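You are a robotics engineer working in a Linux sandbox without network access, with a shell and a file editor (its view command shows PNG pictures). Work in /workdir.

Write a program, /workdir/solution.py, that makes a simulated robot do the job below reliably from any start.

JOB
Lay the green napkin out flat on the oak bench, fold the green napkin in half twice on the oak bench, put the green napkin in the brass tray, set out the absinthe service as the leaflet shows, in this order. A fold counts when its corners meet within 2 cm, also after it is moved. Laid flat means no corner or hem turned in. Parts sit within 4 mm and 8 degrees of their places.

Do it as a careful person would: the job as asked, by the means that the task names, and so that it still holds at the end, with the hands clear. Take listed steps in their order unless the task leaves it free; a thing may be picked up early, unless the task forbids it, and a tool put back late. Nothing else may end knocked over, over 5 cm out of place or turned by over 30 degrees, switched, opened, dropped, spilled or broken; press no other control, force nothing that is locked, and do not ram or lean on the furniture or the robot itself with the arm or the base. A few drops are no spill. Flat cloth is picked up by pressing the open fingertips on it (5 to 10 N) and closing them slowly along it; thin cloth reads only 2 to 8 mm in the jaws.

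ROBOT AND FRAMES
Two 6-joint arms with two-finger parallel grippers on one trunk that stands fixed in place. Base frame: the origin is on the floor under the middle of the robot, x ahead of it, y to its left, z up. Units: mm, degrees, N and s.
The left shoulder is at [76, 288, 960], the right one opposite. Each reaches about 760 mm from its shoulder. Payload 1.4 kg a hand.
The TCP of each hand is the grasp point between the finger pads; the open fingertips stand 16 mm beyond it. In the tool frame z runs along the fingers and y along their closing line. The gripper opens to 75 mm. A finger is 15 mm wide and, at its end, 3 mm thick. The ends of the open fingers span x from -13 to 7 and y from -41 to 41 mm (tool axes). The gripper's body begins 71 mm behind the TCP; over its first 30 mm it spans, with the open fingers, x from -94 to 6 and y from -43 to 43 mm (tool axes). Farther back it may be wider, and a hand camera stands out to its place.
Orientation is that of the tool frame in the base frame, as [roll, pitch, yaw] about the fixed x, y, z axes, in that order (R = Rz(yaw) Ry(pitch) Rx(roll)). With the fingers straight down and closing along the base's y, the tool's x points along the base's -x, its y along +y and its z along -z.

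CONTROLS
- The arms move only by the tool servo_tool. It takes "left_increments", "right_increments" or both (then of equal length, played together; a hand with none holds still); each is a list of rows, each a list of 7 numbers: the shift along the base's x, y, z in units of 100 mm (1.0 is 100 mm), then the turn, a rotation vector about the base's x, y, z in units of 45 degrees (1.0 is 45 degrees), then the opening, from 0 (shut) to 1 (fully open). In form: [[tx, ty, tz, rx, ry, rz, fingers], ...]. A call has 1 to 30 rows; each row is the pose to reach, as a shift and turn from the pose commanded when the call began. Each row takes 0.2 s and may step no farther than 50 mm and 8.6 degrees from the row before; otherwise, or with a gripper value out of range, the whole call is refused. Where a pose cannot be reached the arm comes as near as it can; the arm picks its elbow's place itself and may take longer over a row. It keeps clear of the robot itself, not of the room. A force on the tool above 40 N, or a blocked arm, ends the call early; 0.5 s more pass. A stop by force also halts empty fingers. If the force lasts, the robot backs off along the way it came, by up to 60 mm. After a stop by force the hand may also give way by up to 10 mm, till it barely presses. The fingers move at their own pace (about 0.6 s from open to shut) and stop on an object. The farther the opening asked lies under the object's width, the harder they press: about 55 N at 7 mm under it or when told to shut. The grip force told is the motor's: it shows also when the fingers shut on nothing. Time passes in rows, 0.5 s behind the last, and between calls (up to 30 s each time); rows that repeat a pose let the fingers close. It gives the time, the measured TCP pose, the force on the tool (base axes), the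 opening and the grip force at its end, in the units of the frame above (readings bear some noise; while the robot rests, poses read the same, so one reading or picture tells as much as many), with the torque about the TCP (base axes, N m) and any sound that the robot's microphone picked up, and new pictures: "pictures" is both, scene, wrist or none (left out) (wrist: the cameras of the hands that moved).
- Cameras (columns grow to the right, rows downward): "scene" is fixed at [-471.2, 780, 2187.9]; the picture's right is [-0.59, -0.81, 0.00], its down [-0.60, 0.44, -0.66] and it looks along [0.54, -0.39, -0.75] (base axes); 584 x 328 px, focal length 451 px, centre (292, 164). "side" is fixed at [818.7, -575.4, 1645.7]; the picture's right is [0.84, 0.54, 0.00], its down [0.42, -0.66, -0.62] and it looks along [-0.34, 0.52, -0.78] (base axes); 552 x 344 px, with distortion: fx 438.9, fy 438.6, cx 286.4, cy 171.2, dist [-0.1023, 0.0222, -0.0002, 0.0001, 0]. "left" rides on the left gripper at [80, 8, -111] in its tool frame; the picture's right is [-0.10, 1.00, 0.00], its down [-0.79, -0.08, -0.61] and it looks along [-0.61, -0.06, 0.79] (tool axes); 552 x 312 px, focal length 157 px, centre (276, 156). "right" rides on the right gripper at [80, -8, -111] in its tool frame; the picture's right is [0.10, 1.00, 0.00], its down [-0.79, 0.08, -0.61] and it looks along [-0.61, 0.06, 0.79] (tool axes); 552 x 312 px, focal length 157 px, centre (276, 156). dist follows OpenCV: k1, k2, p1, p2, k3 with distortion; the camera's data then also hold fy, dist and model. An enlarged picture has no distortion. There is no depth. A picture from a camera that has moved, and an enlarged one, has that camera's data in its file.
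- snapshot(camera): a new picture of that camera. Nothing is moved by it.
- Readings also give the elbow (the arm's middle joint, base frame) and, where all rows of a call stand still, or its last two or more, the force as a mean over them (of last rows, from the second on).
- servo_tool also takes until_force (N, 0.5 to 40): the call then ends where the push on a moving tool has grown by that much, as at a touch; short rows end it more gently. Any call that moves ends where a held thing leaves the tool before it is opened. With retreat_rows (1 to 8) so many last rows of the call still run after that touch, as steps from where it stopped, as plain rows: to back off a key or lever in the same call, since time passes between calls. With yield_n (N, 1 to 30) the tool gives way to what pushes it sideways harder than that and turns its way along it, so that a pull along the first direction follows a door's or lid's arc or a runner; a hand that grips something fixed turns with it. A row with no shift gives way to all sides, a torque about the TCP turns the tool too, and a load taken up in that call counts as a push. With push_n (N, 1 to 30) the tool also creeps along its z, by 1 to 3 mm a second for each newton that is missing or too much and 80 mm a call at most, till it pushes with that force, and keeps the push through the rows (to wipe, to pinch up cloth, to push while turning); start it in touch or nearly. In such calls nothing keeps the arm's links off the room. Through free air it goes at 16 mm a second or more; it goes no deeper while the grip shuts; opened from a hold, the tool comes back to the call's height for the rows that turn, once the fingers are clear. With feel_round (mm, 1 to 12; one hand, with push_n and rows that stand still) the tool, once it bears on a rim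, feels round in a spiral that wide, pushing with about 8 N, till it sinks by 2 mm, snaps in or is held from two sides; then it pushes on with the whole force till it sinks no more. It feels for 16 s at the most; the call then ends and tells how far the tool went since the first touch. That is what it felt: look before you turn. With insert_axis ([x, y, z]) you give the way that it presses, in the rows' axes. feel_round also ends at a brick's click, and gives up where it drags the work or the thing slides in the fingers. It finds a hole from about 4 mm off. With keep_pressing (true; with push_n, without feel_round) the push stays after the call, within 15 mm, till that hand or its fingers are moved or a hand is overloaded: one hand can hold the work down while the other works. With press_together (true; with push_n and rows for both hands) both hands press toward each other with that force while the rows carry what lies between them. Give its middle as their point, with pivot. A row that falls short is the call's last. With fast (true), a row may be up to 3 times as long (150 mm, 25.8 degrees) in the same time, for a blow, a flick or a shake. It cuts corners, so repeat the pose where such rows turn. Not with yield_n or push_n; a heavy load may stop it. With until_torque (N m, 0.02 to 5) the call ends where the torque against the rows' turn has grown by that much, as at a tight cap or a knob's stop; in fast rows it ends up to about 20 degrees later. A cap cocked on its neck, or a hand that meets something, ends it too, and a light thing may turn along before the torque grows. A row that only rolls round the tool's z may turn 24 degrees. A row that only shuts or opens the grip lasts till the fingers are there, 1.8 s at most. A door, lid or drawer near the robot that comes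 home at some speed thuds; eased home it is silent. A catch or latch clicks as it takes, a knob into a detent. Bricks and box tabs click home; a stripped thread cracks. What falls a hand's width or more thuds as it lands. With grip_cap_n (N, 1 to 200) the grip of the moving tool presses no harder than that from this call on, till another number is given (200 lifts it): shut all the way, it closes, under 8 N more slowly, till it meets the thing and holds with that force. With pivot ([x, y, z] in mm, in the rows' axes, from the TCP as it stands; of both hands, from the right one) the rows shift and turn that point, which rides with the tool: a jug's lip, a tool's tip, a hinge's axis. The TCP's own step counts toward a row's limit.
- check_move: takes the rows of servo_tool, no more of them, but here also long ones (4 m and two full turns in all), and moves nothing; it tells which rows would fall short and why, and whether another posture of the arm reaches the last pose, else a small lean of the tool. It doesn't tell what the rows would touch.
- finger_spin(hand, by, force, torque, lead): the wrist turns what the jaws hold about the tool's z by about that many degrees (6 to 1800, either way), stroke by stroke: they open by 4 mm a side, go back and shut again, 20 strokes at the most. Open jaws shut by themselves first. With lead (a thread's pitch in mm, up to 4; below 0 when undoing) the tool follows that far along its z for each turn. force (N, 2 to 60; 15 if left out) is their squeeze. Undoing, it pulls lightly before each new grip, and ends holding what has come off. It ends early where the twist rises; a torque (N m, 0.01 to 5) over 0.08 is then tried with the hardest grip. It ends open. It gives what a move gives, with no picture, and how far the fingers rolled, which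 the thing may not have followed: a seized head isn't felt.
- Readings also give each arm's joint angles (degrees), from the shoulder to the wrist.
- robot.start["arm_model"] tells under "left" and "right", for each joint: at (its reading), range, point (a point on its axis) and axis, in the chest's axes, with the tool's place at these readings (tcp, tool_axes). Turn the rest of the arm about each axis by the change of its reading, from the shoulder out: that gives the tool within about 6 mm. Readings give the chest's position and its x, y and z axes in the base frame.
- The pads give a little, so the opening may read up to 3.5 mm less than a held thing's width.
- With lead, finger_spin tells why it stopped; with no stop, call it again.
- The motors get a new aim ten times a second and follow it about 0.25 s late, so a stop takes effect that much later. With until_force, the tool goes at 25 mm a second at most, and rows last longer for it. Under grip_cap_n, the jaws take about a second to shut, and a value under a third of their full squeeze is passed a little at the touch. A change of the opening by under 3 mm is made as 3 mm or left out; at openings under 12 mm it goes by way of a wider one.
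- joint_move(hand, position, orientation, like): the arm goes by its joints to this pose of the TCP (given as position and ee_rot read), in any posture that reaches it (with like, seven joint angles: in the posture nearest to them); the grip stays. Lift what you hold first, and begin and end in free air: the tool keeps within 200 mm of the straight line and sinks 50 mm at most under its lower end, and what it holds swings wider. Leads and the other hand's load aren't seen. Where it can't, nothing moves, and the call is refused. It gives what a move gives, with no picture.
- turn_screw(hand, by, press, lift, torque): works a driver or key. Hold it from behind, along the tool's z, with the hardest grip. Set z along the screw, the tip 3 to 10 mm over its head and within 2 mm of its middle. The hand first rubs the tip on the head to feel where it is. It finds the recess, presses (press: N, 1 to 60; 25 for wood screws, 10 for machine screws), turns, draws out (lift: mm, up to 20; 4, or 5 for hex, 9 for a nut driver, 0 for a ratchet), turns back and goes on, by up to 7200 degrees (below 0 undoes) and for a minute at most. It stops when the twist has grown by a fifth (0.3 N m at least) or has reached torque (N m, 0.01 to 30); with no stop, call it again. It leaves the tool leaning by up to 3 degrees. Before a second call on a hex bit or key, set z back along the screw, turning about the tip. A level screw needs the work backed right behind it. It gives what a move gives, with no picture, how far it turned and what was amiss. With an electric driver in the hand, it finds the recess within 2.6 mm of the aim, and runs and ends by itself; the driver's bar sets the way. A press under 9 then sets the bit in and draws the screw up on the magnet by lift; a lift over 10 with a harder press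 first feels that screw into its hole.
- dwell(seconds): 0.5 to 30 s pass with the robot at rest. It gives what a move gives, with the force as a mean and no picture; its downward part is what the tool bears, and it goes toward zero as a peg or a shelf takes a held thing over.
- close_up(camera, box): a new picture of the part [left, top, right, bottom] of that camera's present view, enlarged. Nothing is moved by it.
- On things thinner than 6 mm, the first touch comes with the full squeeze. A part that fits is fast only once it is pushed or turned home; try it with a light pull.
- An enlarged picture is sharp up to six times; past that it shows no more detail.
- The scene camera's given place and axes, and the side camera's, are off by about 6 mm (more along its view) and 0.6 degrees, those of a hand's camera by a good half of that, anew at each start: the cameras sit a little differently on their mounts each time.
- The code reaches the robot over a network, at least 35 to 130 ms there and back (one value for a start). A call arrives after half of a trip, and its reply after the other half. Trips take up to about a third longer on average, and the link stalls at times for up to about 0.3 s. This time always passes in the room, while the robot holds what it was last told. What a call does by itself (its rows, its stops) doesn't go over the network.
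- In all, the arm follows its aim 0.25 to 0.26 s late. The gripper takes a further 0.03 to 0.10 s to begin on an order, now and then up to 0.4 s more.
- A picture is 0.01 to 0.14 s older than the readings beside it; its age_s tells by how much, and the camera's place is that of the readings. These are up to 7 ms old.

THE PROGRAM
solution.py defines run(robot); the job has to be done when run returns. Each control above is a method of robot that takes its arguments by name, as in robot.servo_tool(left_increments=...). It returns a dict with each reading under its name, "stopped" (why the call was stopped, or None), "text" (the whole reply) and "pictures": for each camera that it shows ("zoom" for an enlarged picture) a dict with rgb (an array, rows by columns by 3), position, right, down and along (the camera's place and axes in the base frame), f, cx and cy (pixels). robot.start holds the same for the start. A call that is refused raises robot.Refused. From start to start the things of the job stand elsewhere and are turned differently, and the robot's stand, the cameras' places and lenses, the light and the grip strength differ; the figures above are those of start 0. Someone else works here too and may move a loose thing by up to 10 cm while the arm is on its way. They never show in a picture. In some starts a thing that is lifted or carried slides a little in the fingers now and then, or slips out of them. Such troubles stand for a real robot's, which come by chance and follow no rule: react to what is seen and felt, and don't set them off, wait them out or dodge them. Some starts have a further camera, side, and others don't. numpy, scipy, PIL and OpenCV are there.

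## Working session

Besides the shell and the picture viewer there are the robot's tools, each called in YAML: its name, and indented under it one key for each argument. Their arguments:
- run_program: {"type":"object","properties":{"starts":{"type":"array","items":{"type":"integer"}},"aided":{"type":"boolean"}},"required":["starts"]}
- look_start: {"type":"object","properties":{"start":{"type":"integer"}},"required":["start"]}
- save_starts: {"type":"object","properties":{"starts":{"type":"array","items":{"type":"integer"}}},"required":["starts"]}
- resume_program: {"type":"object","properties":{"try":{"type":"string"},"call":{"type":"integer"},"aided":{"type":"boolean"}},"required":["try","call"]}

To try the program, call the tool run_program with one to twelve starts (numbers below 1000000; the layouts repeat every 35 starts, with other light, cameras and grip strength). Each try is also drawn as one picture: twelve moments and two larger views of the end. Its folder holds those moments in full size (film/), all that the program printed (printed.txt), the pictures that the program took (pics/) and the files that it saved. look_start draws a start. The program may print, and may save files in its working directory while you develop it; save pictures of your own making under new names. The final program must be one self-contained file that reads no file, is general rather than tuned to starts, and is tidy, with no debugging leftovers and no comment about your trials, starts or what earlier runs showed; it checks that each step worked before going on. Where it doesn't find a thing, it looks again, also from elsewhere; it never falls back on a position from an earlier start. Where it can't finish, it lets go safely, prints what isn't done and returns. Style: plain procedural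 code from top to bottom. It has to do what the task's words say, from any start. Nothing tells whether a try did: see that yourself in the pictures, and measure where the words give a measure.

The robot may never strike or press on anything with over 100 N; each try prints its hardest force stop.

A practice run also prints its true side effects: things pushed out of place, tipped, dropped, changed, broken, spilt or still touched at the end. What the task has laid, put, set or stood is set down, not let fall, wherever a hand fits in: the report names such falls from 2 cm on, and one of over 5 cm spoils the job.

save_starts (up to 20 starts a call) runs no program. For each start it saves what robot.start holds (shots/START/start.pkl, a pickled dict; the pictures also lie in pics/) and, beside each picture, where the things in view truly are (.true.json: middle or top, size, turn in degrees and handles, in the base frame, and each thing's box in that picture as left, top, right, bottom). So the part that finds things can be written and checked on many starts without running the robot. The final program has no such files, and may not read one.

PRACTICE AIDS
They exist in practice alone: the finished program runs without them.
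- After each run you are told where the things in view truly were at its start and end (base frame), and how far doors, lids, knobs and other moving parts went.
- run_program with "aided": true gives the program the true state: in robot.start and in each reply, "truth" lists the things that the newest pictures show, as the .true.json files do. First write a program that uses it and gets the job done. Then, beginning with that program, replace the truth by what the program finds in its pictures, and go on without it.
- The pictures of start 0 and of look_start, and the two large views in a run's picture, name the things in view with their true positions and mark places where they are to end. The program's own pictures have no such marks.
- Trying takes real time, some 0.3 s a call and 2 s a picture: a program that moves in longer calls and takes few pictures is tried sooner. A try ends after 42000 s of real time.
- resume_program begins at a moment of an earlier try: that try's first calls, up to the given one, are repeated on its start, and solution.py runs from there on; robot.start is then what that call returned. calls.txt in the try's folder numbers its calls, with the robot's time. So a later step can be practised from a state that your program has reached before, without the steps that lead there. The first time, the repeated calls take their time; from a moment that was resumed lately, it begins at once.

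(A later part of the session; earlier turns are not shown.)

```bash
cd /workdir; wc -l dev/src/*.py
```

```text
   65 dev/src/00_head.py
  285 dev/src/10_arm.py
  158 dev/src/15_plan.py
  264 dev/src/20_cam.py
   82 dev/src/22_scene.py
  111 dev/src/25_see_cloth.py
  340 dev/src/30_cloth.py
  224 dev/src/35_fold.py
 1529 total
```

```bash
cd /workdir; cat dev/src/30_cloth.py
```

```text
# ---------------------------------------------------------------- handling cloth

def stances(plans):
    """Tool axes for each hand, with level fingertips, and their cost.

    A plan is the place on the bench, the headings allowed for the closing line, the best one first,
    and a place that the hand is to get to later with the turn about the upright that it will have made there.
    """
    options = {}
    for hand, (place, lines, later, spin) in plans.items():
        choices = [(touching(place, axes, 0), axes, abs(lean) / 2 + abs(wrap(line - lines[0], 180)))
                   for line in lines for quarter in (90, -90) for lean in range(-36, 37, 6)
                   for axes in [pointing(line + quarter, lean)]]
        costs = np.array([cost + strain(hand, *pose, alone=len(plans) > 1) + max(0, abs(yaw_of(hand, pose) + spin - heading(later - SHOULDER[hand])) - 105)
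                          for *pose, cost in choices])
        best = np.argsort(costs)[:30]
        options[hand] = [choices[k][1] for k in best], costs[best], np.array([balls(hand, *choices[k][:2]) for k in best])
    if len(options) == 1:
        return {hand: axes[0] for hand, (axes, _, _) in options.items()}, min(costs)
    (one, one_cost, a), (other, other_cost, b) = options.values()
    a, b = a[:, None, :, None], b[None, :, None]
    room = (length(a[..., :3] - b[..., :3]) - a[..., 3] - b[..., 3]).min((2, 3))
    costs = one_cost[:, None] + other_cost + 3 * np.maximum(0, 15 - room)
    i, j = np.unravel_index(costs.argmin(), costs.shape)
    return dict(zip(options, (one[i], other[j]))), costs[i, j]


def touching(place, axes, opening):
    """The tool's place at which its fingertips, their middle over `place`, meet the bench."""
    tips = np.array([[x, y, 16] for x in (-9, 5) for y in (-opening / 2, opening / 2)]) @ axes.T
    return at_height(place - tips[tips[:, 2] < tips[:, 2].min() + 4].mean(0) * [1, 1, 0], BENCH - tips[:, 2].min())


def set_down(poses, force, within=6):
    """Lowers the fingertips from over these poses onto the bench, anew where they land aside, and presses them on it."""
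    aims, astray = {hand: place for hand, (place, _) in poses.items()}, list(poses)
    for _ in range(3):
        glide({hand: (aims[hand] + 15 * Z, poses[hand][1]) for hand in astray}, free=False)
        raise_by(astray, -12, 5, free=False)
        misses = {hand: (tool(hand)[0] - poses[hand][0]) * [1, 1, 0] for hand in astray}
        astray = [hand for hand, miss in misses.items() if abs(miss @ poses[hand][1][:, 1]) > within]
        if not astray:
            break
        for hand in astray:
            aims[hand] = aims[hand] - 0.7 * misses[hand]
    raise_by(poses, -3, push=-force * Z, free=False)


def work_fingers(ways, opening):
    """Slowly opens or shuts the pressed fingers, while each hand goes its way along the bench. The last 13 mm go in one step."""
    goals = {hand: (ARM[hand]["aim"][0] + way, ARM[hand]["aim"][1]) for hand, way in ways.items()}
    for _ in range(3):
        count = 1 + int(max(abs(ARM[hand]["opening"] - opening) for hand in ways) / 5)
        paths = {hand: [joints(hand, *pose) for pose in line(ARM[hand]["aim"], goals[hand], 35, count)] for hand in ways}
        grips = {hand: np.linspace(ARM[hand]["grip"], opening, count + 1)[1:] for hand in ways}
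        reply = send({hand: orders_for(hand, path) for hand, path in paths.items()},
                     {hand: np.where(grip < 13, 13 * (opening > 0), grip) for hand, grip in grips.items()})
        if not reply["stopped"]:
            break
    for hand in ways:
        ARM[hand]["aim"] = goals[hand]


def ruck(poses, force, within=6):
    """Presses the open fingertips on the cloth at these poses and draws it up between them."""
    set_down(poses, force, within)
    work_fingers({hand: 0 * Z for hand in poses}, 15)


def ease_off(hands, height):
    raise_by(hands, 2, push=0 * Z, free=False)
    raise_by(hands, height - 2, free=False)


def grip_ruck(hands):
    """Lifts the fingertips off the bench and grips the cloth between them, gently at first, then hard."""
    ease_off(hands, 4)
    for cap in (6, 20, 200):
        set_fingers(list(hands), 0, grip_cap_n=cap)
    raise_by(hands, 8, free=False)


def pinch(grips, width=50, force=3):
    """Pinches up the cloth with one hand or both. A grip is the place between the open fingertips and the tool's axes."""
    poses = {hand: (touching(place, axes, width), axes) for hand, (place, axes) in grips.items()}
    travel({hand: (place + 100 * Z, axes) for hand, (place, axes) in poses.items()}, grip=width)
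    for extra in (0, 3):
        ruck(poses, force + extra)
        grip_ruck(poses)
        poses = {hand: pose for hand, pose in poses.items() if not holds(hand)}
        if not poses:
            break
        set_fingers(list(poses), width)
    raise_by(grips, 20, free=False)
    return not poses


def fingertips(hand):
    place, axes = tool(hand)
    return place + axes @ [-2, 0, 16]


def span():
    return length(tool("left")[0] - tool("right")[0])


def holds(hand):
    return 0.5 < ARM[hand]["opening"] < 20 and JOB["reply"][hand + "_gripper_force"] > 20


def course(start, stops):
    """The hands' poses on the way through stops, each giving every hand a place and the axes wished for, and the highest cost on it."""
    wished, poses, worst = start, [start], 0
    for stop in stops:
        count = max(1 + int(max(length(stop[hand][0] - wished[hand][0]) / 80, length(turn_of(stop[hand][1] @ wished[hand][1].T)) / 30)) for hand in stop)
        for wishes in zip(*(line(wished[hand], stop[hand], 0, count) for hand in stop)):
            found, cost = easiest(dict(zip(stop, wishes)), poses[-1])
            poses, worst = poses + [found], max(worst, cost)
        wished = stop
    return poses, worst


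def carry(stops, step=30):
    """Takes the hands together through stops, each giving every hand a place and the axes wished for."""
    poses, cost = course({hand: ARM[hand]["aim"] for hand in stops[0]}, stops)
    log('   carry cost', round(cost, 1)) if cost > 10 else None  #dev
    paths = {hand: [] for hand in stops[0]}
    for start, end in zip(poses, poses[1:]):
        count = max(len(line(start[hand], end[hand], step)) for hand in paths)
        for hand in paths:
            paths[hand] += line(start[hand], end[hand], step, count)
    return follow(paths, free=False)


def facing(hand, way):
    """Upright axes at which the finger on the side of the cloth's body stands towards this heading, as far as the wrist turns."""
    return pointing(np.clip(yaw_of(hand) + wrap(way - 90 * ARM[hand]["inner"] - yaw_of(hand)), -120, 120))


def pair(x, z, apart, way=90):
    """A stop for both hands side by side over the lane, the cloth's body turned so far from straight ahead towards the other hand."""
    return {hand: (np.array([x, JOB["lane"] + side * apart / 2, z]), facing(hand, -side * way)) for hand, side in SIDE.items()}


def stretch(x, z, apart, most=500):
    """Draws the hands apart till the cloth is taut between them. Returns its length there."""
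    for apart in np.arange(apart + 25, most + 25, 25):
        carry([pair(x, z, apart, 70)])
        if apart - span() > 10:
            break
    return span()


def take_corners(corners, way=45):
    """Pinches the cloth a little inside flat corners, so that their tips are not creased. Tells whether all are held.

    `way` is as for `pair`, where the cloth will be laid.
    """
    spots = {hand: corner["tip"] + 50 * along(corner["inward"]) for hand, corner in corners.items()}
    axes, cost = stances({hand: (spots[hand], corner["inward"] + np.array([0, -10, 10]), np.array([400, JOB["lane"] + 150 * SIDE[hand], 0]),
                                 wrap(-way * SIDE[hand] - corner["inward"])) for hand, corner in corners.items()})
    log('   take', round(cost), *[desc(h, at_height(spots[h], 751), axes[h]) for h in axes])  #dev
    for hand, corner in corners.items():
        ARM[hand]["inner"] = np.sign(axes[hand][:, 1] @ along(corner["inward"]))
    return cost < 150 and pinch({hand: (spots[hand], axes[hand]) for hand in corners})


def let_go(places, width=70):
    """Sets the held cloth down at these places and strokes the pinched ridges out flat with the opening fingers."""
    inward = {hand: heading(ARM[hand]["inner"] * ARM[hand]["aim"][1][:, 1]) for hand in places}
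    poses = {}
    for hand, place in places.items():
        options = [pointing(inward[hand] - 90 * ARM[hand]["inner"] + spin, lean) for spin in (0, -15, 15, -30, 30) for lean in range(-36, 37, 6)]
        end = at_height(place, BENCH + 16) - width / 2 * along(inward[hand])
        axes = min(options, key=lambda axes: strain(hand, end, axes) + length(turn_of(axes @ ARM[hand]["aim"][1].T)) / 2)
        poses[hand] = touching(place, axes, 0), axes
    glide({hand: (place + 22 * Z, axes) for hand, (place, axes) in poses.items()}, 20, free=False)
    set_down(poses, 4)
    work_fingers({hand: -ARM[hand]["inner"] * axes[:, 1] * width / 2 for hand, (_, axes) in poses.items()}, width)
    ease_off(places, 90)


def survey(middle, half=200):
    """The napkin's outline, each quarter of this square seen from two sides."""
    views = []
    for hand, side in SIDE.items():
        stand_back(other_hand(hand))
        for ahead in (-1, 1) if half > 170 else (0,):
            views += inspect(hand, square_round(middle + np.array([ahead, side, 0]) * half / 2 * abs(ahead), half * (1 - 0.35 * abs(ahead))), 2, 25, 350)
    return outline(views)


# ---------------------------------------------------------------- spreading the napkin

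def find_napkin(middle, half):
    """The napkin's outline; where it reaches beyond the square that is looked at, it is looked at anew."""
    for _ in range(3):
        shape = survey(middle, half)
        if shape is None:
            middle, half = np.array([430, JOB["lane"], BENCH]), 280
            continue
        low, high = shape[0].min(0), shape[0].max(0)
        if max((middle - low)[:2].max(), (high - middle)[:2].max()) < half + 25:
            break
        middle, half = (low + high) / 2, max(160, (high - low).max() / 2 + 25)
    if shape is None:
        raise Unfinished("the napkin is not to be seen")
    return shape


def lies_flat(shape):
    corners = four_corners(shape)
    short = cdist(corners, shape[0]).min(1)
    sides = length(corners - np.roll(corners, 1, 0))
    log('   flat?', round(area(shape[0]) / NAPKIN ** 2, 3), short.round(), sides.round(), [round(c['fault'], 1) for c in flat_corners(shape)])  #dev
    return area(shape[0]) > 0.94 * NAPKIN ** 2 and short.max() < 13 and abs(sides - NAPKIN).max() < 18


def put_down():
    """Lowers what the hands hold of the napkin onto the middle of the lane and lets go of it."""
    hands = [hand for hand in SIDE if holds(hand)]
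    for hand in SIDE.keys() - hands:
        set_fingers(hand, 60)
        raise_by([hand], 50)
        stand_back(hand)
    for z in (900, 790) if hands else ():
        stop = pair(440, z, 260 if len(hands) == 2 else 100)
        carry([{hand: stop[hand] for hand in hands}])
    if hands:
        set_fingers(hands, 60)
        raise_by(hands, 70)


def lay_out(back):
    """Stretches the napkin between two neighbouring corners and lays it out, trailing to the far side (`back` 1) or the near one (-1).

    Its hem meets the bench at a shallow slope, so that it is swept out and not tucked under.
    """
    carry([pair(400, 1000, 240, 70), pair(400, 1130, 240, 70)])
    apart = stretch(400, 1130, 230) - 6
    spy(f'taut {apart:.0f}', (400, JOB['lane'], 900), 330)  #dev
    if not all(map(holds, SIDE)):
        return put_down()
    start = np.clip(JOB["front"] + 445, 622, 655) if back > 0 else max(JOB["front"] + 20, 225)
    carry([pair(start - back * way, z, apart, 90 - back * spin) for way, z, spin in ((0, 1110, 20), (15, 1075, 20), (115, 1032, 25), (345, 790, 45))], 22)
    spy('laid', (420, JOB['lane'], 760), 290)  #dev
    let_go({hand: ARM[hand]["aim"][0] for hand in SIDE})


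def trailing_corner(hand, middle, half, way, fits):
    """The corner of the napkin that this hand sees round there and whose tip fits, else its end that way; None if there is neither."""
    shape = outline(inspect(hand, square_round(middle, half)))
    if shape is None:
        return None
    log('   corners', [(c['tip'][:2].round().tolist(), round(c['inward']), round(float(c['fault']), 1)) for c in flat_corners(shape)[:4]])  #dev
    ends = sorted((point for point, gap in zip(*shape) if gap < 20 and fits(point)), key=lambda point: -point @ along(way))
    options = [corner for corner in flat_corners(shape) if corner["fault"] < 7 and fits(corner["tip"])] + [corner_at(shape, end) for end in ends[:1]]
    return options[0] if options else None


def open_heap(shape, side):
    """Gets two neighbouring corners of the crumpled napkin into the hands, beginning at its end towards the heading `side`. Tells whether it did.

    Hung from anywhere, its lowest point is a corner; stretched between that and the first hold, it is again.
    """
    lane, middle = JOB["lane"], shape[0].mean(0)
    end = shape[0][np.argmax((shape[0] - middle) @ along(side))]
    inward, corner = heading(middle - end), corner_at(shape, end)
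    stand_back("right")
    if corner["fault"] < 4:
        held = take_corners({"left": corner})
    else:
        place = end + 34 * along(inward)
        axes = stances({"left": (place, inward + np.array([0, 20, -20]), place, 0)})[0]["left"]
        ARM["left"]["inner"] = np.sign(axes[:, 1] @ along(inward))
        held = pinch({"left": (place, axes)}, 60, 4)
    log('   first hold', round(float(corner['fault']), 1), held, ARM['left']['opening'])  #dev
    if not held:
        return False
    axes = facing("left", -90)
    carry([{"left": (np.array([x, lane + y, z]), axes)} for x, y, z in ((400, 60, 1000), (380, 0, 1210), (380, -130, 1210))])
    nap('hung')  #dev
    carry([{"left": (np.array([380, lane + y, z]), axes)} for y, z in ((-30, 1170), (250, 890))], 25)
    spy('dragged', (400, lane + 50, 780), 290); mark('dragged')  #dev
    corner = holds("left") and trailing_corner("right", (380, lane - 30), 140, -90, lambda tip: tip[1] < min(lane + 40, 150))
    if not (corner and take_corners({"right": corner})):
        return False
    carry([pair(380, 1080, 280)])
    apart = stretch(380, 1080, 280) - 15
    nap(f'taut {apart:.0f}')  #dev
    if not all(map(holds, SIDE)):
        return False
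    near = max(JOB["front"] + 80, 255)
    carry([pair(near + way, z, apart) for way, z in ((0, 1080), (10, 1025), (100, 985), (285, 790))], 25)
    set_fingers("left", 60)
    raise_by(["left"], 90)
    spy('triangle', (420, lane, 760), 290); mark('triangle')  #dev
    corner = trailing_corner("left", (near + 70, lane), 150, 180, lambda tip: tip[0] < near + 200 and 170 < length(tip - fingertips("right")) < 380)
    return bool(corner) and take_corners({"left": corner}) and holds("right")


def flat_pairs(shape):
    """Neighbouring corners for the two hands, each pair with the side to which the cloth lies from them and with its fault."""
    corners = [corner for corner in flat_corners(shape) if corner["fault"] < 5.5]
    if area(shape[0]) > 0.7 * NAPKIN ** 2:
        for point in bounding_corners(shape):
            nearest = shape[0][np.argmin(length(shape[0] - point))]
            if length(nearest - point) < 60:
                corner = corner_at(shape, nearest)
                corners.append(dict(corner, fault=corner["fault"] + length(nearest - point) / 6))
    pairs = []
    for left, right in ((left, right) for left in corners for right in corners):
        hem = left["tip"] - right["tip"]
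        back = np.sign(along(left["inward"])[0])
        if (length(hem) > 260 and abs(heading(hem) - 90) < 40 and abs(wrap(left["inward"] - heading(hem) + 180 - 45 * back)) < 30
                and abs(wrap(right["inward"] - heading(hem) + 45 * back)) < 30):
            pairs.append(({"left": left, "right": right}, back, max(left["fault"], right["fault"])))
    return pairs


def spread_napkin(middle, half):
    """Lays the napkin, which lies round there, out flat in the lane. Returns its outline."""
    shape, used = find_napkin(middle, half), []
    for side in (60, 90, 40, 110, 60, 90, 40, 110)[:JOB.get('passes', 8)]:
        if lies_flat(shape):
            return shape
        corners, back, _ = min(flat_pairs(shape), key=lambda option: option[2] + 4 * used.count(option[1]), default=(None, 1, 0))
        used = used + [back] if corners else []
        log('== pass', side, 'pair' if corners else 'heap', back, _)  #dev
        if take_corners(corners, 90 - 45 * back) if corners else open_heap(shape, side):
            lay_out(back)
        else:
            put_down()
        t = spy('free', (420, JOB['lane'], 760), 290); corners_(t); mark('free'); say('pair' if corners else 'heap', back, JOB['robot'].truth['green napkin']['lies_open'], length(t - np.roll(t, 1, 0)).astype(int), end='; ')  #dev
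        shape = find_napkin(np.array([max(JOB["front"] + 235, 400), JOB["lane"], BENCH]), 220)
    if not lies_flat(shape):
        raise Unfinished("the napkin does not lie flat")
    return shape
```

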